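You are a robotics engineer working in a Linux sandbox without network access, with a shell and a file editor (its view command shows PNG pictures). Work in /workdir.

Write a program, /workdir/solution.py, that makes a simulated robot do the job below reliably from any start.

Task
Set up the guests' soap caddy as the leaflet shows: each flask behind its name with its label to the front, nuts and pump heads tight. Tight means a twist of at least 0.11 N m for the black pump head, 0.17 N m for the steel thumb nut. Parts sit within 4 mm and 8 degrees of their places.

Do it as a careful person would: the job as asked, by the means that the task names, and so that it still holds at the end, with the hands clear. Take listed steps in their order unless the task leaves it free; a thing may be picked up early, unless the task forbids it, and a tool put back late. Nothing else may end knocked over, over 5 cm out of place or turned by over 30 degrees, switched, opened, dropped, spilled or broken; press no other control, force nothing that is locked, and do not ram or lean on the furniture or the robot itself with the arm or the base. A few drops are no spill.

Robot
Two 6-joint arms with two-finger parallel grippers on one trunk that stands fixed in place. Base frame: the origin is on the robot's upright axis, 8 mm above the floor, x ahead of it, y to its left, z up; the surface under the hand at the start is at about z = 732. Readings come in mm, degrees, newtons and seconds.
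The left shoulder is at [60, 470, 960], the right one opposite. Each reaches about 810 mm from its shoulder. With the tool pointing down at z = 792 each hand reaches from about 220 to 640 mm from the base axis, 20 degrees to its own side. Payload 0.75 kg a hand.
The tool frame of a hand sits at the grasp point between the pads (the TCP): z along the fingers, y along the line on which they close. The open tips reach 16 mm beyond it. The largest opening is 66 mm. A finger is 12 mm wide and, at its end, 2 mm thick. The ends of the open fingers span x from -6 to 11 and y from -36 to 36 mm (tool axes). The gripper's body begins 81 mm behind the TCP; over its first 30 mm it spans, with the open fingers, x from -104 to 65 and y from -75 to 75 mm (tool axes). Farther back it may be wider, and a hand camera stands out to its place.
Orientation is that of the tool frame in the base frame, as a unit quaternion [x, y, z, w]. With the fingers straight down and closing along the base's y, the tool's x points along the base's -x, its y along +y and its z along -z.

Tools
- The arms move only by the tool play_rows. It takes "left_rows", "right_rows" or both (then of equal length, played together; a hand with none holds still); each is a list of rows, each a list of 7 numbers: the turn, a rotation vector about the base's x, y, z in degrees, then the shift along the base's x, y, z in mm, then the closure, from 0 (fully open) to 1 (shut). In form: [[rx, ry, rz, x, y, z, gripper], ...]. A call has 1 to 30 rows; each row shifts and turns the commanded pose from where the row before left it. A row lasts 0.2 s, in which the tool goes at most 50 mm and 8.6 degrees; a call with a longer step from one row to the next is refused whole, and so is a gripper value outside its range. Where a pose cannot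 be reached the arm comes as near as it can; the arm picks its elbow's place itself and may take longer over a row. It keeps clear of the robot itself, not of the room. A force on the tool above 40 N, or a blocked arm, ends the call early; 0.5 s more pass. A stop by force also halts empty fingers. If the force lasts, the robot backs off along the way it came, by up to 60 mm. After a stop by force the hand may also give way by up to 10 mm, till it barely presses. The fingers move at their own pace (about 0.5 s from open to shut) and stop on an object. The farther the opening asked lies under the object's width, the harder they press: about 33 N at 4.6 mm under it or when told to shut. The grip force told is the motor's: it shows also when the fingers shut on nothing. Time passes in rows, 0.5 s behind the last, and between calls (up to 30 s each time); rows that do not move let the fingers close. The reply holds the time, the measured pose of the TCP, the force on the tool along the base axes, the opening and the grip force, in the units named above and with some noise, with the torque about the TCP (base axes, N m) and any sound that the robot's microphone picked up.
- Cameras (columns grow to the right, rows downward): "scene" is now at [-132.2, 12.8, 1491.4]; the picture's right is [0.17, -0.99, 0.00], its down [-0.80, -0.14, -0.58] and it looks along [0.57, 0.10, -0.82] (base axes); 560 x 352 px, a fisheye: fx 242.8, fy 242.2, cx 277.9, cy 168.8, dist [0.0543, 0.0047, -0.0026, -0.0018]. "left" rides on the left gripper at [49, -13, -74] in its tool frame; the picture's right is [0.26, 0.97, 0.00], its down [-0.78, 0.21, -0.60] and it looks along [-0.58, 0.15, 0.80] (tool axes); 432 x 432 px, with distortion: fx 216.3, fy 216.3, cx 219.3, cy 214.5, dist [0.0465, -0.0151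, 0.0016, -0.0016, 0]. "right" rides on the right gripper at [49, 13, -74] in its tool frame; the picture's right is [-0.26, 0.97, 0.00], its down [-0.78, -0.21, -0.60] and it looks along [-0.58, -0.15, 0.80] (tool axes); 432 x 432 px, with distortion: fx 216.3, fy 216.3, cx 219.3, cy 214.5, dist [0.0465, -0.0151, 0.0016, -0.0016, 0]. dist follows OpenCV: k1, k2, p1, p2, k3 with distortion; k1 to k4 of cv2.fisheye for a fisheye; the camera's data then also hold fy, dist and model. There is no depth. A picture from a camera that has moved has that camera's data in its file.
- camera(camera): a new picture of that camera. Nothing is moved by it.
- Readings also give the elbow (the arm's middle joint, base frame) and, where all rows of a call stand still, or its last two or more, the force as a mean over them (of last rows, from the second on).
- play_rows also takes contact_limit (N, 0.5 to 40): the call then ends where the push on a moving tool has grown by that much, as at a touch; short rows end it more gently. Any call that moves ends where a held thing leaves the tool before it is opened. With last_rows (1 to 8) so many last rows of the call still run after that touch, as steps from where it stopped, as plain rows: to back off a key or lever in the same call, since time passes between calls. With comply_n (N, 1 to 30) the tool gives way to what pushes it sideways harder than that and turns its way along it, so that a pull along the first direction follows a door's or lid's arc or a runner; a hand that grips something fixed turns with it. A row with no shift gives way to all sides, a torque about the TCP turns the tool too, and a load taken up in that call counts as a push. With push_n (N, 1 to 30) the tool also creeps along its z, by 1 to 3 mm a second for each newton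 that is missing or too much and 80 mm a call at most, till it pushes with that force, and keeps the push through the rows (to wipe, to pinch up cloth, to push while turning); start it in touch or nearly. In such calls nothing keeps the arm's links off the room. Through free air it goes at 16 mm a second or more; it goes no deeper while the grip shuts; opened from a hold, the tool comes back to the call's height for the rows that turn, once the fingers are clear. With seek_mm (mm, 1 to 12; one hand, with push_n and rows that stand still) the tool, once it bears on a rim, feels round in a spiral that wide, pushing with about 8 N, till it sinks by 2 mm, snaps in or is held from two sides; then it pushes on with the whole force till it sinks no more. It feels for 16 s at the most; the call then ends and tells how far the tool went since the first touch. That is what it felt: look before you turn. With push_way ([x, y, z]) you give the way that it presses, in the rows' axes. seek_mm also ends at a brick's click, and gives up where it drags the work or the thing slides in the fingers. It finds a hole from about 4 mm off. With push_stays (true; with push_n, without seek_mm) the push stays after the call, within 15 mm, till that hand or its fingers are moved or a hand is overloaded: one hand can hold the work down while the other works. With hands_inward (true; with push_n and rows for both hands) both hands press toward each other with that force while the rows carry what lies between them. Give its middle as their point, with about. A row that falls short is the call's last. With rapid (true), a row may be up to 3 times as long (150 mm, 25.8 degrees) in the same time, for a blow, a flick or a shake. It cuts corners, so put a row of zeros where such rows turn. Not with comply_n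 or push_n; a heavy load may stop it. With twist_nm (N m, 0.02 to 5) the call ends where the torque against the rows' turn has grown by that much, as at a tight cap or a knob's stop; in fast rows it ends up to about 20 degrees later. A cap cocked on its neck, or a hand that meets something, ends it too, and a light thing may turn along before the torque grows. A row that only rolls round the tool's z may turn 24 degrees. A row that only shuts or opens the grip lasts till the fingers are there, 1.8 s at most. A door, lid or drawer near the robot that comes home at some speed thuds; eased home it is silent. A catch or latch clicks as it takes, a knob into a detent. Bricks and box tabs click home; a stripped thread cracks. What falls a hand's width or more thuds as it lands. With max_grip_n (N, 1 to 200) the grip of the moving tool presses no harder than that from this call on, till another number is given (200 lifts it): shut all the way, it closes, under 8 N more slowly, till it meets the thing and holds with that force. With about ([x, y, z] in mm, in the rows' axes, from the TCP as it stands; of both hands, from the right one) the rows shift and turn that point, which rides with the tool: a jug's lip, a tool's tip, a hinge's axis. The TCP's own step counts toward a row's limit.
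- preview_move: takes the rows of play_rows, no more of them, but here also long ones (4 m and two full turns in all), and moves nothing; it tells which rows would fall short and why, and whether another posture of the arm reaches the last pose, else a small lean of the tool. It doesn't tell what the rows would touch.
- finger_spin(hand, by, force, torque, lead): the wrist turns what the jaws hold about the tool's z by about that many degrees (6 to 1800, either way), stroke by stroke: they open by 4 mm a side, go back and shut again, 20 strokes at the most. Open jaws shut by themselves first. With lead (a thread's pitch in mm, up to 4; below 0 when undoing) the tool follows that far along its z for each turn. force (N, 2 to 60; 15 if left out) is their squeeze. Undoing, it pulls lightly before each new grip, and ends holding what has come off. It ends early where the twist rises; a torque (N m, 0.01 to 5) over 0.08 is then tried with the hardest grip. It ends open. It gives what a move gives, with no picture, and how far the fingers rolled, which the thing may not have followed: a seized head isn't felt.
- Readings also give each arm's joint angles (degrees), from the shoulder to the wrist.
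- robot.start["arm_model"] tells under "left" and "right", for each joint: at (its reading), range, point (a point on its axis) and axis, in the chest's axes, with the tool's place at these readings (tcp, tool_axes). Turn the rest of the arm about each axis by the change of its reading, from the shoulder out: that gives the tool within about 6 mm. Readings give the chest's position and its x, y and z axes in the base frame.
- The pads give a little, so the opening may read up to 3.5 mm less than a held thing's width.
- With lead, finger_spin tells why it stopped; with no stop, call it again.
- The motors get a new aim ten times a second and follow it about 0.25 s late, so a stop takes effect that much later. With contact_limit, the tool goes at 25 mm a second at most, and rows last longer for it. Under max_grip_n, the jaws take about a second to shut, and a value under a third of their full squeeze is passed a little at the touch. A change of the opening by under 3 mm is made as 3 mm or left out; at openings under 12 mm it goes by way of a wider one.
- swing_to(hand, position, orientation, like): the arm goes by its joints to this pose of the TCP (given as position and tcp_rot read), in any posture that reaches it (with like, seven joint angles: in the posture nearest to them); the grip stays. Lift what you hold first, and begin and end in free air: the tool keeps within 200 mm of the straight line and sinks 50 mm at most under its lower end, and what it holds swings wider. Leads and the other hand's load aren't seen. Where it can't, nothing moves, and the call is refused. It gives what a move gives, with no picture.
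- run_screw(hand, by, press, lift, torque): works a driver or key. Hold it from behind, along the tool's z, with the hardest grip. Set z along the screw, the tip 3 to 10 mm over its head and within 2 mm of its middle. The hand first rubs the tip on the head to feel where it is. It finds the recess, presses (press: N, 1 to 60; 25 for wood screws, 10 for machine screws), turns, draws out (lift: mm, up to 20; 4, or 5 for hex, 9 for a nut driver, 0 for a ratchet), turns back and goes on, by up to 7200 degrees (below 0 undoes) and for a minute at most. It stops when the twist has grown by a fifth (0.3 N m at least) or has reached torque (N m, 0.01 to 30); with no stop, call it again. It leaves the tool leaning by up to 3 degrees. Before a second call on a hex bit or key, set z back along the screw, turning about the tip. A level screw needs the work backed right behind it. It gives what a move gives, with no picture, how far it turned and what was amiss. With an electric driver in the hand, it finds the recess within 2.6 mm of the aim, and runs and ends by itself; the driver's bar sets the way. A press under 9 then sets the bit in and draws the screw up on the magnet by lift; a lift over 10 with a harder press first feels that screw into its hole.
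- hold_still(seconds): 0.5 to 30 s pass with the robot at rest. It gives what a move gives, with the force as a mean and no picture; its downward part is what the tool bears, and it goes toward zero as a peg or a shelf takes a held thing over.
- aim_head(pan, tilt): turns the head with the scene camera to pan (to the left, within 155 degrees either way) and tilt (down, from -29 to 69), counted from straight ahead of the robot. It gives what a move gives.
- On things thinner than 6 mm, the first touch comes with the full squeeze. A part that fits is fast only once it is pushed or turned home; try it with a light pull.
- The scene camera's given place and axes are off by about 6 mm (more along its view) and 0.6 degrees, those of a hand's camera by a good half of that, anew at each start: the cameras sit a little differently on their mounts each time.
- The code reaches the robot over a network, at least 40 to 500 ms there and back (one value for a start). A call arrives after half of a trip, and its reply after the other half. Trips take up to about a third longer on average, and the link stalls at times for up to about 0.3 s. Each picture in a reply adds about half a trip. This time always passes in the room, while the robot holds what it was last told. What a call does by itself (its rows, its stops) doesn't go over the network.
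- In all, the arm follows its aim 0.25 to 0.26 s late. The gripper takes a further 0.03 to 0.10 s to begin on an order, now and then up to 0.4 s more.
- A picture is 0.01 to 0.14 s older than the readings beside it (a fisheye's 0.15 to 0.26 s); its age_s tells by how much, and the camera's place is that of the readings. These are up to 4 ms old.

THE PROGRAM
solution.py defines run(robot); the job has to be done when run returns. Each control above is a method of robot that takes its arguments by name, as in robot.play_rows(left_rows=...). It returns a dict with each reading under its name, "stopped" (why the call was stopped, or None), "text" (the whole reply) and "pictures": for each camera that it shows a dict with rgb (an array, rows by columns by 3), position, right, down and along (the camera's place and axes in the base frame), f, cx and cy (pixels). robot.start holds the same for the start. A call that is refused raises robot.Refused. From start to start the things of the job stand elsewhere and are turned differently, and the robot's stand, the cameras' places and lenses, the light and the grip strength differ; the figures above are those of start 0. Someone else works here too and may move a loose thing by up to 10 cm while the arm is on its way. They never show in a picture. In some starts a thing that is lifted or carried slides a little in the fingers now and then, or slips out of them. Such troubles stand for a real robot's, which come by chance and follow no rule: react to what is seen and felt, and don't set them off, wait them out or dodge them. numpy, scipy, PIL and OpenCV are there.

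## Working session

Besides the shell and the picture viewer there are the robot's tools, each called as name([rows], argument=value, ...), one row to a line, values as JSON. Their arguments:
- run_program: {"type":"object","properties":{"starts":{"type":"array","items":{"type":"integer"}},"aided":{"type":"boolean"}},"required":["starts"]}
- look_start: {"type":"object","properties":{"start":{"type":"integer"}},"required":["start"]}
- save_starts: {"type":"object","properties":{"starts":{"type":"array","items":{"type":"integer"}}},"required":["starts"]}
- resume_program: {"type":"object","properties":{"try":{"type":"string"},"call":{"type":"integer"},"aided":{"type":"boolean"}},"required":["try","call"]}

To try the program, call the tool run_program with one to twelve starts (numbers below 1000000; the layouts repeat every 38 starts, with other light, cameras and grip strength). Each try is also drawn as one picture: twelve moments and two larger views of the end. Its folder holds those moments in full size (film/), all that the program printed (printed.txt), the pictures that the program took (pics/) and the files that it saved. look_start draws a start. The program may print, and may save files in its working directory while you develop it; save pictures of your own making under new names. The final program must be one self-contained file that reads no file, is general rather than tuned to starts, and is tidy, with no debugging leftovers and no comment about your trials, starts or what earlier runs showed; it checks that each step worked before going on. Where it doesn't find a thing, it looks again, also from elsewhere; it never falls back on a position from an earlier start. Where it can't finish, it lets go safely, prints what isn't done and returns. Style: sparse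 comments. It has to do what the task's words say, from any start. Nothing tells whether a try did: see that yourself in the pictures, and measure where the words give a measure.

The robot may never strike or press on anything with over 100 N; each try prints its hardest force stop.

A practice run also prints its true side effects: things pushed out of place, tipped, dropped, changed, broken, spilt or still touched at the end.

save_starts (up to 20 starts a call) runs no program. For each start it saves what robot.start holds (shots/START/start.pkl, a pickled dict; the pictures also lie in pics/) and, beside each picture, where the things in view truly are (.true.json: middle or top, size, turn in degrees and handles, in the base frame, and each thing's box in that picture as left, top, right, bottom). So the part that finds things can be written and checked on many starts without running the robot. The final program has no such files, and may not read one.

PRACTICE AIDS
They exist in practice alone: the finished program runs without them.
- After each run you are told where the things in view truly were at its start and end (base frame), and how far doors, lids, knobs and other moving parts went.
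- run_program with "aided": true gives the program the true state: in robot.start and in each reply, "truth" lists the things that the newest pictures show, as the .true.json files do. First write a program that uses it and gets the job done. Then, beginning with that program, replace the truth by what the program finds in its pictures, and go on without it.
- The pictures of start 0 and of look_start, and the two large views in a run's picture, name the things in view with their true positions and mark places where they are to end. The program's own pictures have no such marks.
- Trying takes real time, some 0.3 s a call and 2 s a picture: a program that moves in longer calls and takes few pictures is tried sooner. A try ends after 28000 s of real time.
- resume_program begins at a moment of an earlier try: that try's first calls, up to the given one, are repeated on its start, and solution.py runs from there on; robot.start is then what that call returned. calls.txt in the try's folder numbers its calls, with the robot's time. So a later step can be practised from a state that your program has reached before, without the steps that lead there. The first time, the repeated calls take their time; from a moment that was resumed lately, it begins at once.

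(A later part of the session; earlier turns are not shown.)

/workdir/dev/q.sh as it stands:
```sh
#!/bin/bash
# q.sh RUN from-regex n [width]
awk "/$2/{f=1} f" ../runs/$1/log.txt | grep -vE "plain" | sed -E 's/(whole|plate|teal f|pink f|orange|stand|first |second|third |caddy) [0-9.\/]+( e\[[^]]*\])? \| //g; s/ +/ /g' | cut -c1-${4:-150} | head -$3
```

```bash
cd /workdir; cat src/70_skills.py
```

```text
# ---------------------------------------------------------------- handling the parts

class Worker(Finder):
    def __init__(self, robot):
        super().__init__(robot)
        self.grips, self.turned, self.shunned = {}, {}, []

    def held(self, name):
        """The grip in which a part is held now, if any."""
        hand = self.world.parent.get(name)
        return self.grips[hand]._replace(tool=inverse(self.world.local[name])) if hand in HANDS else None

    def has_hold(self, hand):
        width = self.grips[hand].handling.width
        return max(width / 2, width - 4) < self.arms[hand].opening < width + 4

    def watch(self, hand, name, points):
        """Brings a free hand's camera to where it sees most of the points. Tells whether it could."""
        views = ranked(self.vantages(hand, points, name))
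        if views:
            self.arms[hand].open_to(FULL_OPENING)
            self.travel(hand, views[0][2])
        return bool(views)

    def see(self, camera, name, *others):
        """Takes a picture and fits the thing. Tells whether it is where it was thought; None if it is out of view."""
        world, before = self.world, self.world.local[name]
        marks = [k for k in dict.fromkeys(("plate" if self.turned else "caddy", "stand", *others)) if k in world.local]
        picture, matches = self.look(camera, [k for k in marks if k != name] + [name])
        if others and (matches["whole"].score - 0.25) * matches["whole"].length < -20:
            raise Setback("the caddy is not where it was")
        if name in FLASKS and norm(step_between(before, world.local[name])[:3]) > 60:
            raise Setback(f"the label of the {name} is on another side")
        if name in ASTRAY and world.parent[name] in ("table", "rest") and self.find_ends(picture, name, matches[name]):
            raise Setback(f"the {name} has been moved along its length")
        if name in PUMPS and world.parent[name] in FLASKS and self.find_nozzle(picture, name):
            raise Setback(f"the nozzle of the {name} has swung round")
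        return fits(name, matches[name])

    def close_on(self, name, grip):
        arm = self.arms[grip.hand]
        arm.settle(self.world.pose(name) @ grip.tool, PAD, within=1, tries=5)
        self.grips[grip.hand] = grip
        if norm(arm.miss(self.world.pose(name) @ grip.tool, PAD)[3:]) > 8:
            raise Setback(f"the hand does not get to the {name}")
        arm.open_to(0)
        if not self.has_hold(grip.hand):
            raise Setback(f"the grip missed the {name}")

    def grasp(self, name, grip, stages=(APPROACH - 10, 20, 0)):
        """Closes in on a part along the fingers, with a look before each stage."""
        world, arm = self.world, self.arms[grip.hand]
        arm.open_to(grip.handling.opening)
        self.travel(grip.hand, backed(world.pose(name) @ grip.tool, APPROACH))
        for distance in stages:
            world.loosen(name, (0, 0, 0.5, 1, 1, 0))
            if not self.see(grip.hand, name):
                raise Setback(f"the {name} is not where it was")
            arm.settle(backed(world.pose(name) @ grip.tool, distance), PAD, within=2, tries=3)
        if distance:
            arm.follow([backed(world.pose(name) @ grip.tool, distance * k / 3) for k in (2, 1, 0)], pace=10)
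        self.close_on(name, grip)

    def withdraw(self, hand):
        """Opens the jaws and draws them back along the fingers, or upward where there is more room."""
        arm, opening, room = self.arms[hand], self.grips[hand].handling.opening, Room(self.world)
        arm.open_to(opening)
        ways = [[self.world.within_reach(hand, away(arm.tool, APPROACH * k / 4), FULL_SPAN) for k in (1, 2, 3, 4)]
                for away in (backed, raised)]
        along, upward = (sum(room.crowding(bulk_for(opening), tool) for tool in way) for way in ways)
        if stopped := arm.follow(ways[int(upward + 1 < along)], pace=15):
            raise Setback(stopped)

    def take(self, name, hand, local):
        self.world.place(name, local, np.zeros(6), hand)
        self.world.loosen(name, vec(1.5, 2, 1.5, 1, 0.3, 1.5) * play_of(name))

    def pick(self, name, grip, aside):
        world, arm, holder = self.world, self.arms[grip.hand], self.world.parent[name]
        self.grasp(name, grip)
        self.handled.add(name)
        miss = apply(inverse(arm.tool) @ world.pose(name) @ grip.tool, PAD) - PAD
        self.take(name, grip.hand, shift(miss * vec(1, 0, 1)) @ inverse(grip.tool))
        start, lift = arm.tool, lift_from(holder, name)
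        if holder in FLASKS or name in NUTS and holder == "caddy":
            self.swing(name, grip.hand, -3, -9, touching=True, pace=3)
        stopped = len(aside) > 1 and arm.follow([step @ start for step in aside], pace=6)
        stopped = stopped or arm.follow([raised(aside[-1] @ start, lift * k / 6) for k in range(1, 7)], pace=12)
        if stopped or not self.see(grip.hand, name):
            raise Setback(f"the {name} did not come along")

    def carrying(self, name, holder, local, height=0.0):
        """The tool pose that has a held part at a height over a place, and the part's foot in the tool's frame."""
        grip = self.world.local[name]
        return raised(self.world.pose(holder) @ local @ inverse(grip), height), grip[:3, 3]

    def check_load(self, name, cameras, around=()):
        """Looks at a held part. A slip that the watching hand sees has to be borne out by the holding hand's camera."""
        world, (hand, *watchers) = self.world, cameras
        world.loosen(name, vec(0.2, 0.7, 0.2, 0.4, 0.05, 0.6) * play_of(name))
        seen = [self.see(hand, name, *around)]
        for camera in watchers:
            before = world.local[name]
            seen.append(self.see(camera, name, *around))
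            if norm(step_between(before, world.local[name])[3:]) > 3:
                seen.append(self.see(hand, name, *around))
        if not self.has_hold(hand) or False in seen and True not in seen:
            raise Setback(f"the {name} is not in the hand as it was")

    def hover(self, name, holder, local, heights, cameras, around=()):
        """Brings a held part down over a place in stages, with looks in between."""
        arm = self.arms[cameras[0]]
        self.check_load(name, cameras, around)
        for height in heights:
            if Room(self.world, [name]).gaps(bulk_for(0), self.carrying(name, holder, local)[0])[:len(HAND)].min() < -1:
                raise Setback(f"the {name} has slid too far in the fingers")
            above = -arm.miss(*self.carrying(name, holder, local))[5]
            if above > height + 30:
                arm.follow([self.carrying(name, holder, local, k)[0] for k in np.linspace(above, height, 7)[1:]], pace=15)
            arm.settle(*self.carrying(name, holder, local, np.clip(above, height - 5, height)), within=1.5)
            self.check_load(name, cameras, around)

    def put(self, name, hand, holder, local):
        world, arm, cameras = self.world, self.arms[hand], [hand]
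        dipped = name == "dish" and holder == "caddy"
        start = local @ tipped(world.pose(holder) @ local, self.held(name), 0) if dipped else local
        self.travel(hand, self.carrying(name, holder, start, lift_from(holder, name))[0])
        if holder in ("table", "rest"):
            self.hover(name, holder, local, [14], cameras)
            arm.lower(*self.carrying(name, holder, local), entry=0, until=-4)
            self.trace("lowered", name, holder, local)
            height = -arm.miss(*self.carrying(name, holder, local))[5]
            if height > 8 + overhang(self.held(name)) * (name not in PUMPS):
                raise Setback(f"something is under the {name}")
            world.local[name] = inverse(arm.tool) @ raised(world.pose(name), -height)
            return
        lift, entry = HANDLING[kind(name)][3:5]
        rim = apply(world.pose(holder) @ local, CORNERS[name][::2] * vec(0.7, 0.7, 0))
        if self.watch(other(hand), name, np.r_[rim + UP * (entry + 4), rim + UP * (lift + 9)]):
            cameras.append(other(hand))
        around = [k for k in world.children("caddy") if k != "dish"] + ["caddy"]
        (self.nest if dipped else self.insert)(name, holder, local, cameras, around)

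    def nest(self, name, holder, local, cameras, around):
        """Dips one corner of the dish into its recess, slides it against the rim and lets go while still pushing."""
        arm, seat = self.arms[cameras[0]], self.world.pose(holder) @ local
        offsets = (-7, -4.5), (0, 0), (4.5, 3.5), (9, 7)
        start, *way = (local @ tipped(seat, self.held(name), vec(*offset, 0)) for offset in offsets)
        self.hover(name, holder, start, [20, 15], cameras, around)
        arm.lower(*self.carrying(name, holder, start), entry=6, until=-5)
        self.trace("lowered", name, holder, local)
        height = -arm.miss(*self.carrying(name, holder, start))[5]
        for aim in way:
            arm.follow([self.carrying(name, holder, aim, height - 1)[0]], pace=6, touching=True)
            self.trace("down", name, holder, local)
        arm.open_to(HANDLING[name].opening)

    def insert(self, name, holder, local, cameras, around):
        """Lowers a part into a seat. Where it catches, it is lifted and tried again a little to one side."""
        world, arm = self.world, self.arms[cameras[0]]
        lift, entry, inside = HANDLING[kind(name)][3:]
        if name in PUMPS:
            self.hover(name, holder, local, [lift - 4], cameras, around)
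            tip = apply(world.local[name], -TUBE * UP)
            if not arm.lower(self.carrying(name, holder, local)[0], tip, entry + TUBE, entry + TUBE - 20):
                raise Setback(f"the tube of the {name} does not enter the neck")
        self.hover(name, holder, local, [30 if name in PUMPS else entry + 13, entry + 9], cameras, around)
        stalls = [entry, entry]
        for k in (0, 1, 2, 3, 4, 0, 5, 6, 7, 8, 9, 0):
            aside = apply(spin(137.5 * k), (np.sqrt(k) * (2 if name in FLASKS else 1.1), 0, 0))
            aim = shift(aside) @ local @ spin(0.4 * wrap(k, 3))
            # A nut sinks so little that the heights at which it has caught have to tell where the stud's top is.
            level = min(sorted(stalls)[-2] - entry, 3) * (name in NUTS)
            entered = arm.lower(*self.carrying(name, holder, aim), entry + level, inside + level)
            stalls.append(-arm.miss(*self.carrying(name, holder, aim))[5])
            self.trace("lowered", name, holder, local)
            world.loosen("caddy", (0, 0, 0.4, 1, 1, 0))
            if entered and name == "plate":
                return self.shake_down(name, holder, aim)
            if entered:
                arm.seat(*self.carrying(name, holder, aim))
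                self.check_load(name, cameras, around)
                self.trace("down", name, holder, local)
                if np.all(np.abs(step_between(local, world.pose(name, holder))[3:]) < ((3, 3, 4) if name in NUTS else (9, 9, 5))):
                    return
            arm.follow([self.carrying(name, holder, aim, entry + 13)[0]], pace=6)
            self.check_load(name, cameras, around)
            planner = Planner(world, name, self.held(name))
            if not planner.direct([Move(0, None, holder, local, True)], planner.first).grip:
                raise Setback(f"the {name} has slid too far in the fingers")
        raise Setback(f"the {name} does not go into its place")

    def shake_down(self, name, holder, local):
        """Lets the plate slide the rest of the way, and nudges it to both sides in case an end has stayed on its stud."""
        arm = self.arms[self.world.parent[name]]
        arm.open_to(HANDLING[name].width + 5)
        for y in (4.5, -4.5, 6, -6, 0):
            arm.trim(*self.carrying(name, holder, local @ shift(0, y, 0)), pace=4)

    def leave_on(self, holder, name):
        self.world.attach(name, holder)
        self.world.loosen(name, (1, 1, 1.5, 1.5, 1.5, 1.5))
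        if holder != "table":
            self.world.loosen(holder, vec(0, 0, 0.3, 0.7, 0.7, 0) * (5 if name == "dish" else 1))

    def let_go(self, name, holder):
        hand = self.world.parent[name]
        self.arms[hand].relax()
        self.leave_on(holder, name)
        self.withdraw(hand)

    def bring(self, name, seats):
        """Sets a part into one of its seats, changing grips on the way if need be, and keeps hold of it."""
        for _ in range(4):
            planner = Planner(self.world, name, self.held(name), self.shunned)
            move = planner.best(seats)
            if not move.grip:
                raise Setback(f"no grip takes the {name} to its place")
            self.planned(name, move)
            self.shunned.append(move.grip[:3])
            self.park(other(move.grip.hand))
            if not self.held(name):
                self.pick(name, move.grip, planner.direct(planner.exits, [(0, move.grip)]).aside)
            self.put(name, move.grip.hand, move.holder, move.local)
            self.shunned.pop()
            if move.final:
                return
            self.let_go(name, move.holder)
            self.see(move.grip.hand, name)
        raise Setback(f"the {name} does not get to its place")

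    def swing(self, name, hand, angle, sink=0.0, **options):
        """Turns a hand clockwise about a part's axis. Gives how far it went and why it stopped."""
        arm, axis = self.arms[hand], self.world.pose(name)[:3, 3]
        start = arm.tool
        path = [shift(axis - UP * sink * share) @ spin(-angle * share) @ shift(-axis) @ start
                for share in np.linspace(0, 1, int(abs(angle) / 7.6) + 2)[1:]]
        path = itertools.takewhile(lambda tool: self.world.joints_at(hand, tool)[2] > JOINT_LOW[2] - 8, path)
        stopped = arm.follow(list(path) or [start], **options)
        return wrap(yaw_of(start @ inverse(arm.tool)) - angle / 2) + angle / 2, stopped

    def stroke(self, name, task, hand, angle, firmly=False):
        """Turns a gripped part along its thread. Tells whether it was felt to resist."""
        world, arm, thread = self.world, self.arms[hand], THREADS[kind(name)]
        turned, stopped = self.swing(name, hand, angle, thread.pitch * angle / 360, touching=True,
                                     pace=5 if firmly else 30, twist_nm=thread.firm if firmly else thread.snug)
        twist = arm.twist
        if firmly and name in NUTS and not stopped:
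            # The pads slip on a snug nut; a quick roll of the wrist draws it up further than a slow one.
            stopped = arm.play([np.r_[23 * world.reading[hand][:3, 2], 0, 0, 0]], rapid=True)
            turned, twist = turned + 23, (twist + arm.twist) / 2
        self.turned[task.title] += turned
        self.stroked(name, task, hand, angle, firmly, turned, stopped, twist)
        sunk = thread.pitch * min(self.turned[task.title], thread.angle) / 360
        yaw = yaw_of(world.local[name]) - turned * (name in PUMPS) * (0.5 if firmly else 1)
        doubt = (0.2, 0.2, 0.1 if name in NUTS else 7 if stopped or firmly else 3, 0.5, 0.5, 0.4)
        world.place(name, task.local @ shift(0, 0, -sunk) @ spin(yaw), doubt, task.holder)
        if name in PUMPS:
            world.loosen(task.holder, (0.1, 0.1, 0.5, 0.3, 0.3, 0))
        world.loosen("caddy", (0, 0, 0.2, 0.5, 0.5, 0))
        if stopped and "torque" not in stopped:
            raise Setback(stopped)
        return bool(stopped) or (twist > 0.105 and name in NUTS if firmly else twist > 0.17 + 0.04 * (name in PUMPS))

    def comes_off(self, name, hand):
        """Pulls lightly at a nut and looks whether it leaves the plate. If it does, it stays in the hand."""
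        world, arm, heights = self.world, self.arms[hand], []
        kept, start, local = world.state(), arm.tool, world.pose(name, hand)
        world.attach(name, hand)
        for rise in (0, 8):
            arm.follow([raised(start, rise)], pace=4, touching=True)
            world.loosen("caddy", (0.5, 0.5, 0.3, 0.5, 0.5, 3))
            world.loosen(name, (0.1, 0.3, 0.1, 1.5, 0.1, 1.5))
            self.look(hand, ["plate", name])
            heights.append(world.pose(name, "plate")[2, 3])
            self.trace("pulled", name, "plate", np.eye(4))
        world.restore(kept)
        self.note(self.readings)
        if loose := heights[1] > heights[0] + 3.5:
            self.take(name, hand, local)
        else:
            arm.follow([raised(start, -1)], pace=4, touching=True)
        return loose

    def screw(self, name, task, grip=None):
        """Runs a part down its thread until it has resisted several times; a nut the more often the weaker the grip is."""
        thread, resists, proofs = THREADS[kind(name)], False, 0
        if grip:
            self.stroke(name, task, grip.hand, max(best_stroke(self.world, name, [(0, grip)], 100)[1], 25))
            if name in NUTS and self.comes_off(name, grip.hand):
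                raise Setback(f"the {name} has not taken on its thread")
        for count in range(110):
            left = thread.angle - self.turned[task.title]
            firmly = resists or left < 10
            grip, angle = self.grip_anew(name, grip, 40 if firmly else left, look=firmly or count % 2 == 0)
            resists = self.stroke(name, task, grip.hand, min(angle, 14) if firmly else angle, firmly)
            if name in NUTS:
                proofs = proofs + 1 if firmly and resists else max(proofs - 1, 0)
                enough, running = max(4, 24 - 0.62 * self.arms[grip.hand].squeeze), left < -100 and not proofs
            else:
                stuck = resists and (firmly or thread.angle - self.turned[task.title] > left - 8)
                proofs = proofs + 1 if stuck else max(proofs - (0.25 if firmly else 2), 0)
                enough, running = 2, left < -35 and not stuck
            if proofs >= enough:
                return self.withdraw(grip.hand)
            if running:
                self.turned[task.title] = thread.angle - 60
        raise Setback(f"the {name} does not get tight")

    def grip_anew(self, name, before, wanted, look):
        """Takes the best grip for the next stroke, a little higher than for carrying. Gives it and how far it can turn."""
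        options = [(cost + 0.7 * bool(before and before.hand != grip.hand), grip._replace(tool=raised(grip.tool, 1.5)))
                   for cost, grip in ways_to_hold(name) if 0 <= grip.lean < 55]
        grip, angle = best_stroke(self.world, name, options, wanted)
        if angle < 10:
            raise Setback(f"no grip turns the {name}")
        if name in NUTS and before and before[:3] == grip[:3]:
            self.turn_back(name, grip, look)
        else:
            if before:
                self.withdraw(before.hand)
            self.park(other(grip.hand))
            self.grasp(name, grip, [APPROACH])
        return grip, angle

    def turn_back(self, name, grip, look):
        """Opens the jaws and takes them round a nut to where their stroke starts."""
        world, arm = self.world, self.arms[grip.hand]
        arm.open_to(grip.handling.opening)
        rolled = arm.joints[5] - world.joints_at(grip.hand, world.pose(name) @ grip.tool)[5]
        gone = wrap(yaw_of(world.pose(name) @ grip.tool @ inverse(arm.tool)) - rolled) + rolled
        arm.follow([world.pose(name) @ spin(-k) @ grip.tool for k in np.linspace(gone, 0, int(abs(gone) / 7.6) + 2)[1:]])
        if look and self.see(grip.hand, "plate", name) is False:
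            raise Setback("the plate is not where it was")
        self.close_on(name, grip)
```

```bash
cd /workdir; cat src/60_finder.py src/48_search.py
```

```text
# ---------------------------------------------------------------- finding the things

BORNE_OUT = 0.09
# How well the pictures of the whole table have to show a fallen part to warrant a closer look.
FROM_AFAR = {"nut": 0.14, "pump": 0.03}
# Where a hand takes its pictures of the table: x, y toward its own side, yaw outward and lean.
TOUR = [(430, 400, -70, 0), (380, 170, -20, 0), (280, 110, -10, -8), (380, 130, 55, 0)]
SEARCH_ORDER = ("caddy", *FLASKS, "plate", "dish", "leaflet", "stand", *PUMPS, *NUTS)


def attitudes(name):
    """Groups of ways in which a thing may rest over the table, the likelier first."""
    if name in PUMPS:
        return [LYING["pump"]]
    if name in FLASKS:
        return [[np.eye(4)], LYING["flask"][:1]]
    return [[np.eye(4)] + [shift(0, 0, REST_TOP)] * (name == "plate")]


def perches(name):
    """The holes and seats in which a part may sit."""
    seats = [(task.holder, task.local) for step in STEPS for task in step if name in task.parts]
    return [("stand", shift(x, 0, STAND_TOP)) for x in SLOTS if name in PUMPS] + seats


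class Finder(Rig):
    def __init__(self, robot):
        super().__init__(robot)
        self.handled = set()

    def views(self, pictures, tint):
        return [(picture, depth_map(picture, self.bodies(picture.camera), tint)) for picture in self.recalled(pictures)]

    def weigh(self, pictures, name):
        """Fits a thing to earlier pictures, the most telling first, and tells how strongly they bear it out."""
        matches = [self.match(picture, name) for picture in self.recalled(pictures)]
        order = ranked((-support(match), picture) for match, picture in zip(matches, pictures) if match.length > 20)
        if order and order[0][0] < 0:
            matches = [self.fit(picture, name, lenient=False) for picture in self.recalled(k for _, k in order)]
        return sum(map(support, matches)) / (sum(match.length ** 0.5 for match in matches) + 8)

    def choose(self, pictures, name, holder, guesses, doubt, least=BORNE_OUT):
        """Settles on the pose that the pictures bear out best, if they bear one out."""
        world = self.world
        world.forget(name)
        before = world.state()

        def trial(local):
            world.place(name, local, np.zeros(6), holder)
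            world.loosen(name, doubt)
            result = (self.weigh(pictures, name), world.local[name], world.state())
            self.tried(name, result[0])
            world.restore(before)
            return result

        results = sorted(map(trial, guesses), key=lambda result: -result[0])
        results += [trial(local) for score, local, _ in results[:2] if score > max(results[0][0] - 0.05, 0)]
        score, _, state = max(results, key=lambda result: result[0], default=(0, None, None))
        # Any two long edges look somewhat like the dish.
        found = score > least * ({"table": 2, "caddy": 1.6}.get(holder, 1) if name == "dish" else 1)
        if found:
            world.restore(state)
        return found

    def search(self, pictures, name, least=BORNE_OUT):
        world = self.world
        world.forget(name)
        for holder, local in perches(name):
            guesses = [local @ spin(yaw) for yaw in range(0, 360, 60 if name in PUMPS else 360)]
            doubt = (1, 1, 20 if name in PUMPS else 2, 1.5, 1.5, 0.5 if holder == "stand" else 3)
            if (holder in world.local and (holder == "stand" or name in self.handled)
                    and vacant(world, world.pose(holder) @ local) and self.choose(pictures, name, holder, guesses, doubt)):
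                return True
        # The hands' cameras are known well enough for a search only after they have seen something.
        views = self.views(pictures if world.things() else pictures[:1], tint_of(name))
        for group in attitudes(name):
            table, lying = world.pose("table"), tilt_of(group[0]) > 5
            doubt = (6, 6, 10, 5, 5, 4) if lying else (0, 0, 10 if name in FLASKS else 3, 5, 5, 0.1)
            found = [(score, local) for attitude in group
                     for score, local in likely_poses(views, table[2, 3], world.table_edge, name, attitude, 5)
                     if vacant(world, table @ local, "rest")]
            guesses = [local for score, local in found if score > (0.4 if lying else 0.7) * max(k for k, _ in found)]
            if name in self.handled.intersection(NUTS):
                guesses, doubt = [local @ k for local in guesses[:3] for k in TUMBLED_NUT], (0, 0, 12, 4, 4, 0.1)
            if self.choose(pictures, name, "table", guesses, doubt if world.things() else (0, 0, 4, 25, 15, 0.1), least):
                if name in PUMPS:
                    rolled = [world.local[name] @ spin(k) for k in range(0, 360, 45)]
                    self.choose(pictures, name, "table", rolled, doubt, least)
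                elif name in self.handled & {"dish", "plate"}:
                    level = shift(*world.local[name][:2, 3], 0) @ spin(yaw_of(world.local[name]))
                    self.choose(pictures, name, "table", [world.local[name]] + [level @ k for k in PROPPED], (3, 3, 2, 3, 3, 3))
                elif name == "plate" and "rest" not in world.local and world.local[name][2, 3] > REST_TOP / 2:
                    world.place("rest", shift(0, 0, -REST_TOP), (0.1, 0.1, 1, 2, 2, 0.1), name)
                    world.attach("rest", "table")
                return name in world.local
        return False

    def tour(self, offset):
        """Pictures of the whole table."""
        self.park(*HANDS)
        pictures = [self.picture("scene")]
        for hand, side in SIDE.items():
            if not self.load(hand):
                self.arms[hand].open_to(FULL_OPENING)
            for x, y, yaw, lean in TOUR:
                view = shift(x - offset, (y + offset) * side, 1070) @ spin((yaw - offset / 2) * side) @ turn(0, -lean, 0)
                self.travel(hand, self.world.within_reach(hand, view @ DOWNWARD))
                pictures.append(self.picture(hand))
            self.park(hand)
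            pictures.append(self.picture(hand))
        return pictures

    def take_stock(self, pictures, trusted=()):
        """Checks the known things against the pictures and searches them for the others."""
        world = self.world
        for name in SEARCH_ORDER:
            if name in world.local and name not in trusted:
                world.loosen(name, (0, 0, 2, 3, 3, 0))
                before = world.state()
                if self.weigh(pictures, name) < (0 if world.children(name) else BORNE_OUT):
                    world.restore(before)
                    world.forget(name)
        for name in SEARCH_ORDER:
            if name in ("caddy", "plate") and not self.handled:
                world.table_edge = table_edge(self.views(pictures, "bare"), world.pose("table")[2, 3])
            if name not in world.local:
                self.search(pictures, name, FROM_AFAR.get(kind(name), BORNE_OUT) if name in self.handled else BORNE_OUT)

    def close_ups(self, points, count, subject=None):
        """Pictures of the points from several sides."""
        self.park(*HANDS)
        options, pictures = [view for hand in HANDS for view in self.vantages(hand, points, subject)], []
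        while options and len(pictures) < count:
            _, hand, tool, way = ranked(options)[0]
            self.park(other(hand))
            self.arms[hand].open_to(FULL_OPENING)
            self.travel(hand, tool)
            pictures.append(self.look(hand, [name for name in ("caddy", "stand") if name in self.world.local])[0])
            options = [view for view in options if view[3] @ way < 0.82]
        return pictures

    def find_nozzle(self, picture, pump):
        """Corrects a pump's yaw if its nozzle is plainly elsewhere. Tells whether it was."""
        solids, others, doubt = SHAPES[pump], self.bodies(picture.camera, pump)[1:], vec(0.2, 0.2, 6, 0.5, 0.5, 0.5)
        poses = [self.world.pose(pump) @ spin(yaw) for yaw in range(0, 360, 20)]
        matches = (Match(picture, [(solids[4:6], k), (solids[:4], k)] + others, k, np.diag(doubt ** 2)) for k in poses)
        if support(next(matches)) > -0.3 or support(best := max(matches, key=support)) < 1.8:
            return False
        self.world.local[pump] = self.world.local[pump] @ spin(yaw_of(inverse(poses[0]) @ best.pose))
        return True

    def find_ends(self, picture, name, match):
        """Corrects the place of a long part if it is plainly elsewhere along its length. Tells whether it was."""
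        others, doubt = self.bodies(picture.camera, name)[1:], np.diag(vec(0.3, 0.3, 1.5, 8, 3, 0.5) ** 2)
        poses = [self.world.pose(name) @ shift(x, 0, 0) for x in range(-100, 101, 20) if match.score < 0.7]
        best = max([match] + [Match(picture, [(SHAPES[name], k)] + others, k, doubt) for k in poses], key=support)
        if support(best) < support(match) + 2.5 or best.score < match.score + 0.1:
            return False
        self.world.local[name] = self.world.local[name] @ inverse(self.world.pose(name)) @ best.pose
        return True

    def find_label(self, flask):
        """Looks at a flask from the side until only one of its faces can have the label."""
        for _ in range(3):
            signs, options = self.world.labels.get(flask, np.zeros(4)), []
            faces = np.nonzero(signs > signs[0] - 0.6)[0]
            for face, hand in itertools.product(faces, HANDS) if len(faces) > 1 else ():
                pose = self.world.pose(flask) @ spin(90 * face)
                views = self.vantages(hand, apply(pose, box(11, (-23,), (55, 72, 90))), flask)
                options += [view for view in views if view[3] @ pose[:3, 1] > 0.33]
            if not options:
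                return len(faces) == 1
            _, hand, tool, _ = ranked(options)[0]
            self.park(other(hand))
            self.travel(hand, tool)
            self.look(hand, ["caddy", flask])
        return False
# ---------------------------------------------------------------- searching the table

CELL = 3
GRID = np.stack(np.mgrid[120:930:CELL, -840:780:CELL], axis=-1).astype(np.float32)
SYMMETRY = {"dish": 180, "plate": 180, "stand": 180, "flask": 90, "nut": 1}


def tint_of(name):
    finish = FINISHES[SHAPES[name][0].finish]
    return finish if finish in TINTS else None


def depth_map(picture, bodies, tint):
    """How far one sees past the known bodies; not at all where they have the tint that is sought."""
    rows, columns = picture.free.shape
    pixels = np.stack(np.meshgrid(np.arange(1.5, columns, 4), np.arange(1.5, rows, 4)), axis=-1)
    depth, finish, _ = cast(bodies, picture.pose[:3, 3], picture.rays(pixels))
    depth[np.array([name.split()[0] == tint for name in FINISHES])[finish]] = 0
    depth = np.minimum(depth, 2000).astype(np.float32).reshape(pixels.shape[:2])
    return cv2.resize(cv2.erode(depth, np.ones((3, 3))), (columns, rows), interpolation=cv2.INTER_NEAREST)


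def plan_view(picture, depth, tint, height):
    """A picture laid on the grid at a height: where it shows, and its tint or its edges' doubled angles."""
    points = np.dstack([GRID, np.full(GRID.shape[:2], height, np.float32)])
    pixels = picture.project(points).astype(np.float32)
    shown = picture.shows(points) & (sample(depth, pixels) > norm(points - picture.pose[:3, 3], axis=2) - 5)
    if tint:
        return shown, shown * sample(picture.tint(tint), pixels)
    tone = sample(picture.tone, cv2.resize(pixels, None, fx=2, fy=2)) * np.float32([1, 2, 2])
    slope = (cv2.Scharr(tone, cv2.CV_32F, 0, 1) + 1j * cv2.Scharr(tone, cv2.CV_32F, 1, 0)) / 32
    edges = np.sum(slope ** 2, axis=2) / (np.sum(np.abs(slope) ** 2, axis=2) + (0.012 + picture.grain) ** 2)
    return shown, shown * edges.reshape(len(GRID), 2, -1, 2).mean((1, 3))


def table_edge(views, floor):
    """The outline of the table top."""
    shown, bare = (sum(k) for k in zip(*[plan_view(*view, "bare", floor) for view in views]))
    bare = cv2.morphologyEx(np.uint8(bare > 0.45 * shown + 0.4), cv2.MORPH_OPEN, np.ones((7, 7)))
    return cv2.convexHull(GRID[bare == bare.max()])


def label_signs(picture, bodies, flask):
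    """For each face of the first body: up to 1 if it shows a label, down to -1 if it is bare."""
    patch = np.stack(np.meshgrid(np.linspace(-11, 11, 5), -22.6, np.linspace(52, 92, 7)), axis=-1).reshape(-1, 3)
    eye, tint, signs = picture.pose[:3, 3], picture.tint(tint_of(flask)), np.zeros(4)
    for face in range(4):
        pose = bodies[0][1] @ spin(90 * face)
        points = apply(pose, patch)
        facing, seen = np.mean(unit(points - eye) @ pose[:3, 1]), picture.sees(points, bodies)
        if facing > 0.08 and seen.mean() > 0.3:
            sign = np.clip(1.25 - 5 * sample(tint, picture.project(points[seen])).mean(), -1, 1)
            signs[face] = sign * seen.mean() * np.clip(4 * facing - 0.7 if sign > 0 else 3 * facing - 0.2, 0, 1)
    return signs


def gleam(picture, others, pose):
    """From 0 to 1, how sure it is that the dish is there and not just its dark recess, which has the same edges."""
    points = apply(pose, np.stack(np.meshgrid(np.linspace(-75, 75, 16), np.linspace(-16, 16, 5), 13), axis=-1).reshape(-1, 3))
    seen = picture.sees(points, others)
    return np.clip(5 * sample(picture.tone, picture.project(points))[seen, 0].mean() - 0.5, 0, 1) if seen.sum() > 8 else 1


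def stencil(name, attitude):
    """Level layers of points, with weights for a tint or with doubled angles for edges."""
    tint, solids = tint_of(name), SHAPES[name]
    if tint:
        solids = [solid for solid in solids if FINISHES[solid.finish] == tint]
        corners = apply(attitude, np.concatenate([solid.points for solid in solids]))
        low, high = corners.min(0), corners.max(0)
        plane = np.stack(np.mgrid[low[0] - 12:high[0] + 12:1.5, low[1] - 12:high[1] + 12:1.5, 0:1], axis=-1)[:, :, 0]
        planes = [plane + height * UP for height in low[2] + (high[2] - low[2]) * vec(0.12, 0.38, 0.64, 0.9)]
        inside = enclosed(solids, attitude, planes)
        for plane, section in zip(planes, inside):
            ring = (cv2.distanceTransform(np.uint8(~section), cv2.DIST_L2, 3) < 7) & ~section
            weights = (section - (0.8 if name in PUMPS else 0.5) * ring * section.sum() / ring.sum()) / inside.sum()
            yield plane[0, 0, 2], plane[section | ring], weights[section | ring]
        return
    ends = apply(attitude, np.concatenate([solid.edges(apply(inverse(attitude), 1e4 * UP)) for solid in solids if solid.drawn]))
    ends = ends[np.abs(ends[:, 0, 2] - ends[:, 1, 2]) < 0.5]
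    lines = [np.linspace(a, b, int(norm(a - b)) + 2) for a, b in ends]
    points, ways = np.concatenate([line[1:] for line in lines]), np.concatenate([np.diff(line, axis=0) for line in lines])
    weights = (unit(ways) @ [1j, -1, 0]) ** 2 * norm(ways, axis=1) / norm(ways, axis=1).sum()
    for height in np.unique(points[:, 2].round()):
        layer = points[:, 2].round() == height
        if layer.mean() > 0.15:
            yield height, points[layer], weights[layer]


def likely_poses(views, floor, area, name, attitude, count):
    """The places on the table where a thing in this attitude agrees best with (picture, depth map) views."""
    tint, layers, peaks = tint_of(name), [], []
    for height, points, weights in stencil(name, attitude):
        shown, cue = (sum(k) for k in zip(*[plan_view(*view, tint, floor + height) for view in views]))
        fields = np.float32([cue.real, cue.imag, shown] / (shown + 1.5) ** (0.3 if tint else 1))
        layers.append((points, weights, [cv2.GaussianBlur(field, (0, 0), 0.6) for field in fields]))
    radius = max(norm(points[:, :2], axis=1).max() for points, _, _ in layers)
    period, half = SYMMETRY.get(kind(name), 360) if tilt_of(attitude) < 5 else 360, int(radius / CELL) + 1
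    allowed = cv2.fillConvexPoly(np.zeros(GRID.shape[:2], np.float32), np.int32((area - GRID[0, 0])[..., ::-1] / CELL), 1)
    for yaw in np.linspace(0, period, int(period * RAD * radius / (10 if tint else 5 + radius / 60)) + 1, endpoint=False):
        score = np.zeros(GRID.shape[:2], np.float32)
        for points, weights, fields in layers:
            cells = tuple(np.rint(apply(spin(yaw), points)[:, :2].T / CELL).astype(int) + half)
            turned = weights * np.exp(2j * yaw * RAD * (not tint))
            for field, values in zip(fields, (turned.real, turned.imag, -0.08 * np.abs(weights))):
                kernel = np.zeros((2 * half + 1,) * 2, np.float32)
                np.add.at(kernel, cells, values)
                score += cv2.filter2D(field, -1, kernel, borderType=cv2.BORDER_CONSTANT) if values.any() else 0
        score *= allowed
        for _ in range(count):
            i, j = np.unravel_index(score.argmax(), score.shape)
            peaks.append((score[i, j], GRID[i, j], yaw))
            score[max(i - 6, 0):i + 7, max(j - 6, 0):j + 7] = 0
    chosen = []
    for score, point, yaw in sorted(peaks, key=lambda peak: -peak[0]):
        if all(norm(point - at) > max(radius / 2, 18) or abs(wrap(yaw - turned, period)) > 30 for _, at, turned in chosen):
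            chosen.append((score, point, yaw))
    return [(score, shift(*point, 0) @ spin(yaw) @ attitude) for score, point, yaw in chosen[:count]]
```

```bash
cd /workdir/dev; ./q.sh 071_start451 'CHECKPOINT 266' 150 190
```

```text
** CHECKPOINT 266 t 479.1 cpu 69 done lock plate
== [266] second nut right lean 45 w23 to caddy cost 1.6 [-112. 25.2 143. ] 180 True
#79 [269] right second 0.56/244/2.1 e[-127.9 0.7 8. -3.6]
#80 [271] right second 0.54/258/0.7 e[-127.4 0.7 8.1 -3.5]
#81 [274] right second 0.52/298/1.3 e[-126.8 -0.3 8.4 -3.4]
!! [278] play_rows stopped in row 9 (right hand): the held thing left the tool; the commanded pose is now the measured one []
Setback at the left thumb nut: the second nut did not come along
** CHECKPOINT 278 t 496.1 cpu 70 recover
 choose second nut caddy [-0.06] False
 choose second nut caddy [-0.07] False
 choose second nut table [0.27, 0.13, 0.06, 0.01, 0.01, 0.01, 0.02, -0.01, 0.05, 0.09, 0.27] True [ 426.1 -174.9 735.3] e[-125.4 0.1 9.1 -5.7]
** CHECKPOINT 306 t 543.7 cpu 76 recovered
#93 [309] right stand 0.67/387/2.3 e[-179.9 5. 8.8 -3.4]
#94 [312] right stand 0.56/587/2.6 e[-179.8 5. 8.7 -3.3]
#95 [315] right stand 0.80/213/7.0 e[-179.8 4.7 9.5 -3.1]
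#96 [319] left stand 0.67/276/3.2 e[-179.9 4.6 9.7 -3.2]
 choose second nut caddy [0.0] False
 choose second nut caddy [-0.11] False
 choose second nut table [0.04, 0.0, 0.02, 0.04, -0.06, -0.05, -0.02, -0.0, -0.02, 0.0, 0.0, 0.04] False
Setback at the left thumb nut: the nut or its place is not to be seen
** CHECKPOINT 319 t 579.7 cpu 80 recover
 choose second nut caddy [-0.05] False
 choose second nut caddy [-0.05] False
 choose second nut table [0.29, 0.19, 0.1, 0.07, 0.0, 0.01, -0.01, 0.06, 0.07, 0.08, 0.29] True [ 426.4 -174.6 735.2] e[-112.8 0.4 9.4 -5.8]
** CHECKPOINT 345 t 627.6 cpu 87 recovered
#108 [348] right stand 0.64/366/1.4 e[-179.8 5.1 8.4 -3.5]
#109 [351] right stand 0.57/584/2.5 e[-179.7 5.1 8.4 -3.5]
#110 [354] right stand 0.63/215/6.2 e[-179.6 5. 9.4 -3.2]
#111 [358] left stand 0.69/296/2.9 e[-179.7 4.9 9.4 -3.3]
 choose second nut caddy [0.0] False
 choose second nut caddy [-0.1] False
 choose second nut table [0.03, 0.03, 0.02, 0.03, -0.02, -0.04, -0.0, -0.0, -0.01, 0.0, 0.05, 0.04] True [ 426.2 -173.7 735.3] e[-122.2 0.2 10.3 -5.7]
== [358] second nut right lean 38 w23 to caddy cost 1.4 [112. 25.2 143. ] 60 True
#112 [362] right second 0.36/262/1.3 e[-122.8 -1.2 10.4 -5.6]
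#113 [364] right second 0.37/270/0.8 e[-122.1 -1.4 11.1 -5.6]
#114 [366] right second 0.37/314/1.6 e[-122. -2.9 11. -5.5]
#115 [370] right second 0.20/250/1.6 e[-122. -1.2 10.1 -6. ]
Setback at the right thumb nut: the second nut did not come along
** CHECKPOINT 370 t 687.9 cpu 91 recover
 choose second nut right [0.04, 0.04] False
#118 [381] right second 0.30/258/2.6 e[-121.4 6.2 1.9 -8.9]
#119 [383] right second 0.29/256/0.4 e[-121.1 6.4 1.6 -8.9]
Setback at the right thumb nut: the second nut is not in the hand as it was
** CHECKPOINT 383 t 714.8 cpu 93 recover
 choose second nut right [-0.07] False
#122 [391] right second 0.25/268/3.2 e[-121.1 5.7 2.5 -9.4]
Setback at the left thumb nut: the second nut is not in the hand as it was
** CHECKPOINT 391 t 724.7 cpu 93 recover
 choose second nut right [-0.05] False
#125 [400] right second 0.25/264/2.7 e[-121.1 5.3 2.3 -9.3]
Setback at the right thumb nut: the second nut is not in the hand as it was
** CHECKPOINT 400 t 736.5 cpu 94 recover
 choose second nut right [-0.07] False
#128 [409] right second 0.24/268/2.3 e[-121.3 4.9 2.2 -8.5]
Setback at the left thumb nut: the second nut is not in the hand as it was
** CHECKPOINT 409 t 747.9 cpu 94 recover
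 choose second nut right [-0.08] False
#131 [417] right second 0.23/264/2.0 e[-121.4 4.8 2.6 -9.2]
Setback at the right thumb nut: the second nut is not in the hand as it was
** CHECKPOINT 417 t 756.6 cpu 95 recover
 choose second nut right [-0.07] False
#134 [425] right second 0.23/267/1.9 e[-121.5 4.5 2.9 -9.1]
Setback at the left thumb nut: the second nut is not in the hand as it was
** CHECKPOINT 425 t 765.3 cpu 96 recover
 choose second nut right [-0.09] False
#137 [433] right second 0.22/270/1.8 e[-121.2 4.4 2.4 -8.5]
Setback at the right thumb nut: the second nut is not in the hand as it was
** CHECKPOINT 433 t 773.9 cpu 96 recover
 choose second nut right [-0.07] False
#140 [441] right second 0.22/264/1.7 e[-122.1 4.8 2.9 -9. ]
Setback at the left thumb nut: the second nut is not in the hand as it was
** CHECKPOINT 441 t 782.7 cpu 97 recover
 choose second nut right [-0.07] False
#143 [449] right second 0.21/264/1.6 e[-122.2 4. 2.5 -8.4]
Setback at the right thumb nut: the second nut is not in the hand as it was
 choose second nut right [-0.07] False
#146 [459] right second 0.23/266/1.4 e[-122.2 5. 2.6 -8.3]
the second nut is not in the hand as it was
 choose second nut right [-0.07] False
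#149 [469] right second 0.23/262/1.4 e[-122. 4. 2.9 -9. ]
the second nut is not in the hand as it was
!! [471] play_rows stopped in row 5 (right hand): the force on the tool changed by as much as was asked; the commanded pose now lies on the row's line, as far along as the tool got []
Not done: left thumb nut, right thumb nut, pump head on the teal flask, pump head on the pink flask, pump head on the orange flask
** CHECKPOINT 475 t 846.7 cpu 99 end
```

```bash
cd /workdir/dev; cat t29.py; cat show.py; python3 t29.py 071_start451 "[274,278,290,306,362,366,370,381,383,475]" nut | cut -c1-260; cat ../src/25_parts.py
```

```text
from calls import *
for n,c,k,r,P in load_calls(sys.argv[1]):
    if n in eval(sys.argv[2]):
        print(n,[(t['name'][:14],np.round(t['centre']),round(t['yaw'])) for t in r.get('truth') or [] if sys.argv[3] in t['name'] or 'bottle caddy' in t['name']])
S=loadshots(rundir(sys.argv[1])+'/shots.pkl')
for s in S[-12:]:
    print(s['n'],[(t['name'][:14],np.round(t['centre']),round(t['yaw'])) for t in s['truth'] or [] if sys.argv[3] in t['name']])
from core import *
S=loadshots(rundir(sys.argv[1])+'/shots.pkl'); idx=eval(sys.argv[2]); sz=int(sys.argv[3]) if len(sys.argv)>3 else 432; nc=int(sys.argv[4]) if len(sys.argv)>4 else 4; opt=sys.argv[5] if len(sys.argv)>5 else ''
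ims=[]
for i in idx:
    if i>=len(S): break
    s=S[i]; p=Picture(s['hand'],s['pic'],None); p.free=np.unpackbits(s['free']).reshape(p.free.shape)*1.
    roi=np.concatenate([m[0] for m in s['marks']]) if 'z' in opt and s['marks'] else np.array([[130,110],[310,290]]) if 'c' in opt else None
    ims.append(draw(p,[] if 'n' in opt else s['marks'],(sz,sz),roi,text=f"{s['n']} {s['tag']}"))
montage(ims,nc); print(len(S))
278 [('black bottle c', array([393.,  -8., 812.]), -91), ('steel thumb nu', array([ 426., -184.,  749.]), 115), ('steel thumb nu', array([ 355., -300.,  747.]), -11)]
290 [('black bottle c', array([393.,  -8., 812.]), -91), ('steel thumb nu', array([ 426., -184.,  749.]), 115)]
475 [('black bottle c', array([393.,  -8., 812.]), -91), ('steel thumb nu', array([ 526., -162.,  749.]), -145), ('steel thumb nu', array([ 355., -300.,  747.]), -11)]
138 [('steel thumb nu', array([ 526., -162.,  808.]), -148), ('steel thumb nu', array([ 355., -300.,  747.]), -11)]
139 [('steel thumb nu', array([ 526., -162.,  808.]), -148), ('steel thumb nu', array([ 355., -300.,  747.]), -11)]
140 [('steel thumb nu', array([ 525., -163.,  783.]), -148), ('steel thumb nu', array([ 355., -300.,  747.]), -11)]
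141 [('steel thumb nu', array([ 525., -163.,  808.]), -148), ('steel thumb nu', array([ 355., -300.,  747.]), -11)]
142 [('steel thumb nu', array([ 525., -163.,  808.]), -148), ('steel thumb nu', array([ 355., -300.,  747.]), -11)]
143 [('steel thumb nu', array([ 527., -162.,  783.]), -148), ('steel thumb nu', array([ 355., -300.,  747.]), -11)]
144 [('steel thumb nu', array([ 526., -162.,  810.]), -148), ('steel thumb nu', array([ 355., -300.,  747.]), -11)]
145 [('steel thumb nu', array([ 527., -162.,  810.]), -148), ('steel thumb nu', array([ 355., -300.,  747.]), -11)]
146 [('steel thumb nu', array([ 527., -163.,  782.]), -148), ('steel thumb nu', array([ 355., -300.,  747.]), -11)]
147 [('steel thumb nu', array([ 526., -163.,  807.]), -148), ('steel thumb nu', array([ 355., -300.,  747.]), -11)]
148 [('steel thumb nu', array([ 526., -163.,  807.]), -148), ('steel thumb nu', array([ 355., -300.,  747.]), -11)]
149 [('steel thumb nu', array([ 528., -162.,  785.]), -148), ('steel thumb nu', array([ 355., -300.,  747.]), -11)]
# ---------------------------------------------------------------- the parts
# In each part's own frame x runs along its length, -y is its front and z is up.

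COLOURS = ("teal", "pink", "orange")
FLASKS = tuple(colour + " flask" for colour in COLOURS)
NUTS = ("first nut", "second nut")
PUMPS = ("first pump", "second pump", "third pump")
SLOTS, POSTS, ROW = (-62, 0, 62), (-112, 112), 25.25
BASE, FLOOR, RIM_TOP, POCKET_TOP, POST_TOP, STUD_TOP = 8, 10, 15.5, 44.3, 131, 146
FLASK_TOP, PLATE_TOP, NUT_TOP, REST_TOP, STAND_TOP, TUBE = 142, 6, 16, 14, 114, 98

# start: height at which it takes; angle: from there until it is snug; snug, firm: twists in N m that end a stroke.
Thread = namedtuple("Thread", "start pitch angle snug firm")
THREADS = {"nut": Thread(143, 1, 2180, 0.1, 0.25), "pump": Thread(134, 3, 720, 0.12, 0.2)}

# The leaflet's steps; within a step the order is free. yaws: the ways in which a part may face.
Task = namedtuple("Task", "title parts holder local yaws")
STEPS = [[Task("drip dish", ["dish"], "caddy", shift(0, -31.1, FLOOR), (0, 180))],
         [Task(flask, [flask], "caddy", shift(x, ROW, FLOOR), (0,)) for flask, x in zip(FLASKS, SLOTS)],
         [Task("lock plate", ["plate"], "caddy", shift(0, ROW, POST_TOP), (0, 180))],
         [Task(side + " thumb nut", NUTS, "caddy", shift(x, ROW, THREADS["nut"].start), range(0, 360, 30))
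          for side, x in zip(HANDS, POSTS)],
         [Task("pump head on the " + flask, PUMPS, flask, shift(0, 0, THREADS["pump"].start), (0,)) for flask in FLASKS]]


def caddy_solids():
    def walls(outer, inner, height):
        return Solid(box(*outer, (1, height)), holes=[Solid(box(*inner, (1, height)))], top="black top")

    solids = [Solid(box(126, 55, (0, BASE))), walls((89.5, (-54, -8)), (86.5, (-51, -11.3)), RIM_TOP)]
    for x, colour in zip(SLOTS, COLOURS):
        solids.append(walls(*[((x - k, x + k), (ROW - k, ROW + k)) for k in (26.6, 24.6)], POCKET_TOP))
        solids.append(Solid(box((x - 23.5, x + 23.5), (ROW - 26.8, ROW - 26.6), (36, 43.3)), colour, drawn=False))
    for x in POSTS:
        solids.append(Solid(lathe([(6.1, 1), (6.1, POST_TOP - 0.7)], x, ROW), "post", top="silver"))
        solids.append(Solid(lathe([(2.6, POST_TOP - 3), (2.6, STUD_TOP)], x, ROW, 12), "post", top="silver"))
    return solids


def flask_solids(colour):
    body = np.r_[rounded(16, 16, [(4.5, 0), (6.5, 3), (6.5, 111), (5.2, 115)]), rounded(8, 8, [(5, 121.5)])]
    return [Solid(body, colour),
            Solid(lathe([(11.9, 119), (11.9, FLASK_TOP - 0.3)]), colour),
            Solid(lathe([(9, FLASK_TOP - 3), (9, FLASK_TOP - 0.1)])),
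            Solid(box(17.6, (-22.7, -20), (44, 100)), "label")]


def nut_solids():
    return [Solid(lathe([(11.5, 5), (11.5, 14.4)]), "knurl", top="silver"),
            Solid(lathe([(7.3, 0), (7.3, 5.5)]), "knurl", top="silver"),
            Solid(lathe([(11.5, 14.4), (10.3, NUT_TOP)]), "post", top="silver"),
            Solid(lathe([(2.6, -0.1), (2.6, 2)], sides=12))]


def pump_solids():
    ring = lathe([(2.8, 0)], sides=8)[:, [0, 2, 1]]
    knee = ring + [0, -23.3, 42.3]
    return [Solid(lathe([(15.9, 0), (15.9, 14.6), (13, 16.4)])),
            Solid(lathe([(6.8, 16), (6.8, 24)], sides=12)),
            Solid(lathe([(3.6, 22), (3.6, 39)], sides=10)),
            Solid(lathe([(10.4, 37.3), (10.4, 46.2), (8.9, 47.7)])),
            Solid(np.r_[ring + [0, -5, 42.8], knee]),
            Solid(np.r_[knee, apply(turn(45, 0, 0), 0.85 * ring) + [0, -28.2, 38.6]]),
            Solid(lathe([(2.3, -TUBE), (2.3, 0)], sides=8), "grey")]


def finger_solids():
    """The finger on the tool's +y side when the jaws are shut."""
    knuckle = box((-22.2, 20.3), (6, 24.8), (-39.8,))
    bulge = [(16.8 + 10.3 * np.cos(a), y, -49 + 10.3 * np.sin(a))
             for a in np.linspace(-np.pi / 2, np.pi / 4, 6) for y in (7.8, 26.2)]
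    return [Solid(np.r_[box((-1, 8.6), (0.4, 0.6), (16.3,)), knuckle]),
            Solid(np.r_[knuckle, box((-27.8,), (7.8, 26.3), (-56.6,)), bulge], drawn=False),
            Solid(box((-17.9, 18.8), (7.8, 26.3), (-71.7, -56.6)), drawn=False)]


SHAPES = {
    "caddy": caddy_solids(),
    "dish": [Solid(rounded(80, 13, [(3, 0), (5, 2), (5, 13.5)]), "table", top="steel")],
    "plate": [Solid(box(124, 21.1, (0, PLATE_TOP)), "table", top="silver", holes=[
        Solid(lathe([(r, 0), (r, PLATE_TOP)], x)) for r, places in ((13.5, SLOTS), (3.7, POSTS)) for x in places])],
    "rest": [Solid(box((x - 5, x + 5), 26, (0, REST_TOP - 0.5)), "table") for x in (-90, 90)]
    + [Solid(box(86, 6, (0, 4)), "table")],
    "stand": [Solid(box(95, 40, (0, 5)), "grey"), Solid(box(89, 15.3, (106, STAND_TOP)), "grey"),
              Solid(box((-89, -84), 15, (1, 108)), "grey"), Solid(box((84, 89), 15, (1, 108)), "grey")],
    "leaflet": [Solid(np.r_[box(210, (-96.5, -93), (3,)), box(210, (57, 60), (265,))], "paper"),
                Solid(np.r_[box(200, (-90, 96.5), (0,)), box(200, (55,), (250,))], "grey", drawn=False)],
    **{flask: flask_solids(colour) for flask, colour in zip(FLASKS, COLOURS)},
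    **dict.fromkeys(NUTS, nut_solids()),
    **dict.fromkeys(PUMPS, pump_solids()),
}
LYING = {"pump": [shift(0, 0, 18) @ turn(0, 99, 0) @ spin(roll) for roll in (20, 160)],
         "flask": [shift(0, 0, 22.5) @ turn(0, 90, 0) @ spin(roll) for roll in range(0, 360, 90)],
         "nut": [shift(-10, 0, 11.5) @ turn(0, 90, 0) @ spin(roll) for roll in range(0, 360, 90)]}
TUMBLED_NUT = [np.eye(4), shift(0, 0, NUT_TOP) @ turn(180, 0, 0)] + [spin(k) @ LYING["nut"][0] for k in range(0, 360, 45)]
# How a part lies over its seat when a side or an end has stayed on the rim or on a stud.
ASTRAY = {"dish": [shift(0, y, 2.75) @ turn(9 * np.sign(y), 0, 0) for y in (-8, -4, 4, 8)]
          + [shift(x, 0, 2.75) @ turn(0, -1.9 * np.sign(x), 0) for x in (-16, -10, -4, 4, 10, 16)]
          + [shift(x, y, 5.5) for x in (-9, 9) for y in (-7, 7)],
          "plate": [shift(0, 0, 7.5) @ turn(0, pitch, 0) for pitch in (-3.8, 3.8)] + [shift(0, 0, 15)]}
# How a flat part lies over the table when it has fallen with one side on something.
PROPPED = [shift(0, 0, 0.35 * abs(roll)) @ turn(roll, 0, 0) for roll in (-24, -12, 12, 24)]
FINGERS = {side: [Solid(s.points * [1, side, 1], drawn=s.drawn) for s in finger_solids()] for side in (-1, 1)}
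HAND = [Solid(box(22, 75, (-108, -79))), Solid(box((-38, 24), 27, (-130, -81))),
        Solid(lathe([(44, -230), (44, -128)], sides=8)), Solid(box((-106, -35), 23, (-135, -100))),
        Solid(np.r_[box((20, 65), 28, (-111, -81)), box((42, 56), 22, (-72,))])]
LINK = [Solid(box(35, 35, (-30, 330)))]
PLATFORM = [Solid(box((-200, 175), 610, (770, 834)))]
CAMERA_MOUNT = {"left": shift(48.3, -12.55, -74.45) @ turn(-31.2, -23.98, 72.4),
                "right": shift(49.5, 13.3, -73.35) @ turn(-25.72, -33.3, 100.8)}
FULL_OPENING = 66
PAD = vec(3.5, 0, 8)


def finger_bodies(tool, opening):
    return [(solids, tool @ shift(0, side * opening / 2, 0)) for side, solids in FINGERS.items()]
```

```bash
cd /workdir/dev; timeout 200 python3 show.py 071_start451 "[108,109,110,111,112,114,115,118]" 400 4 z
```

```text
150
```

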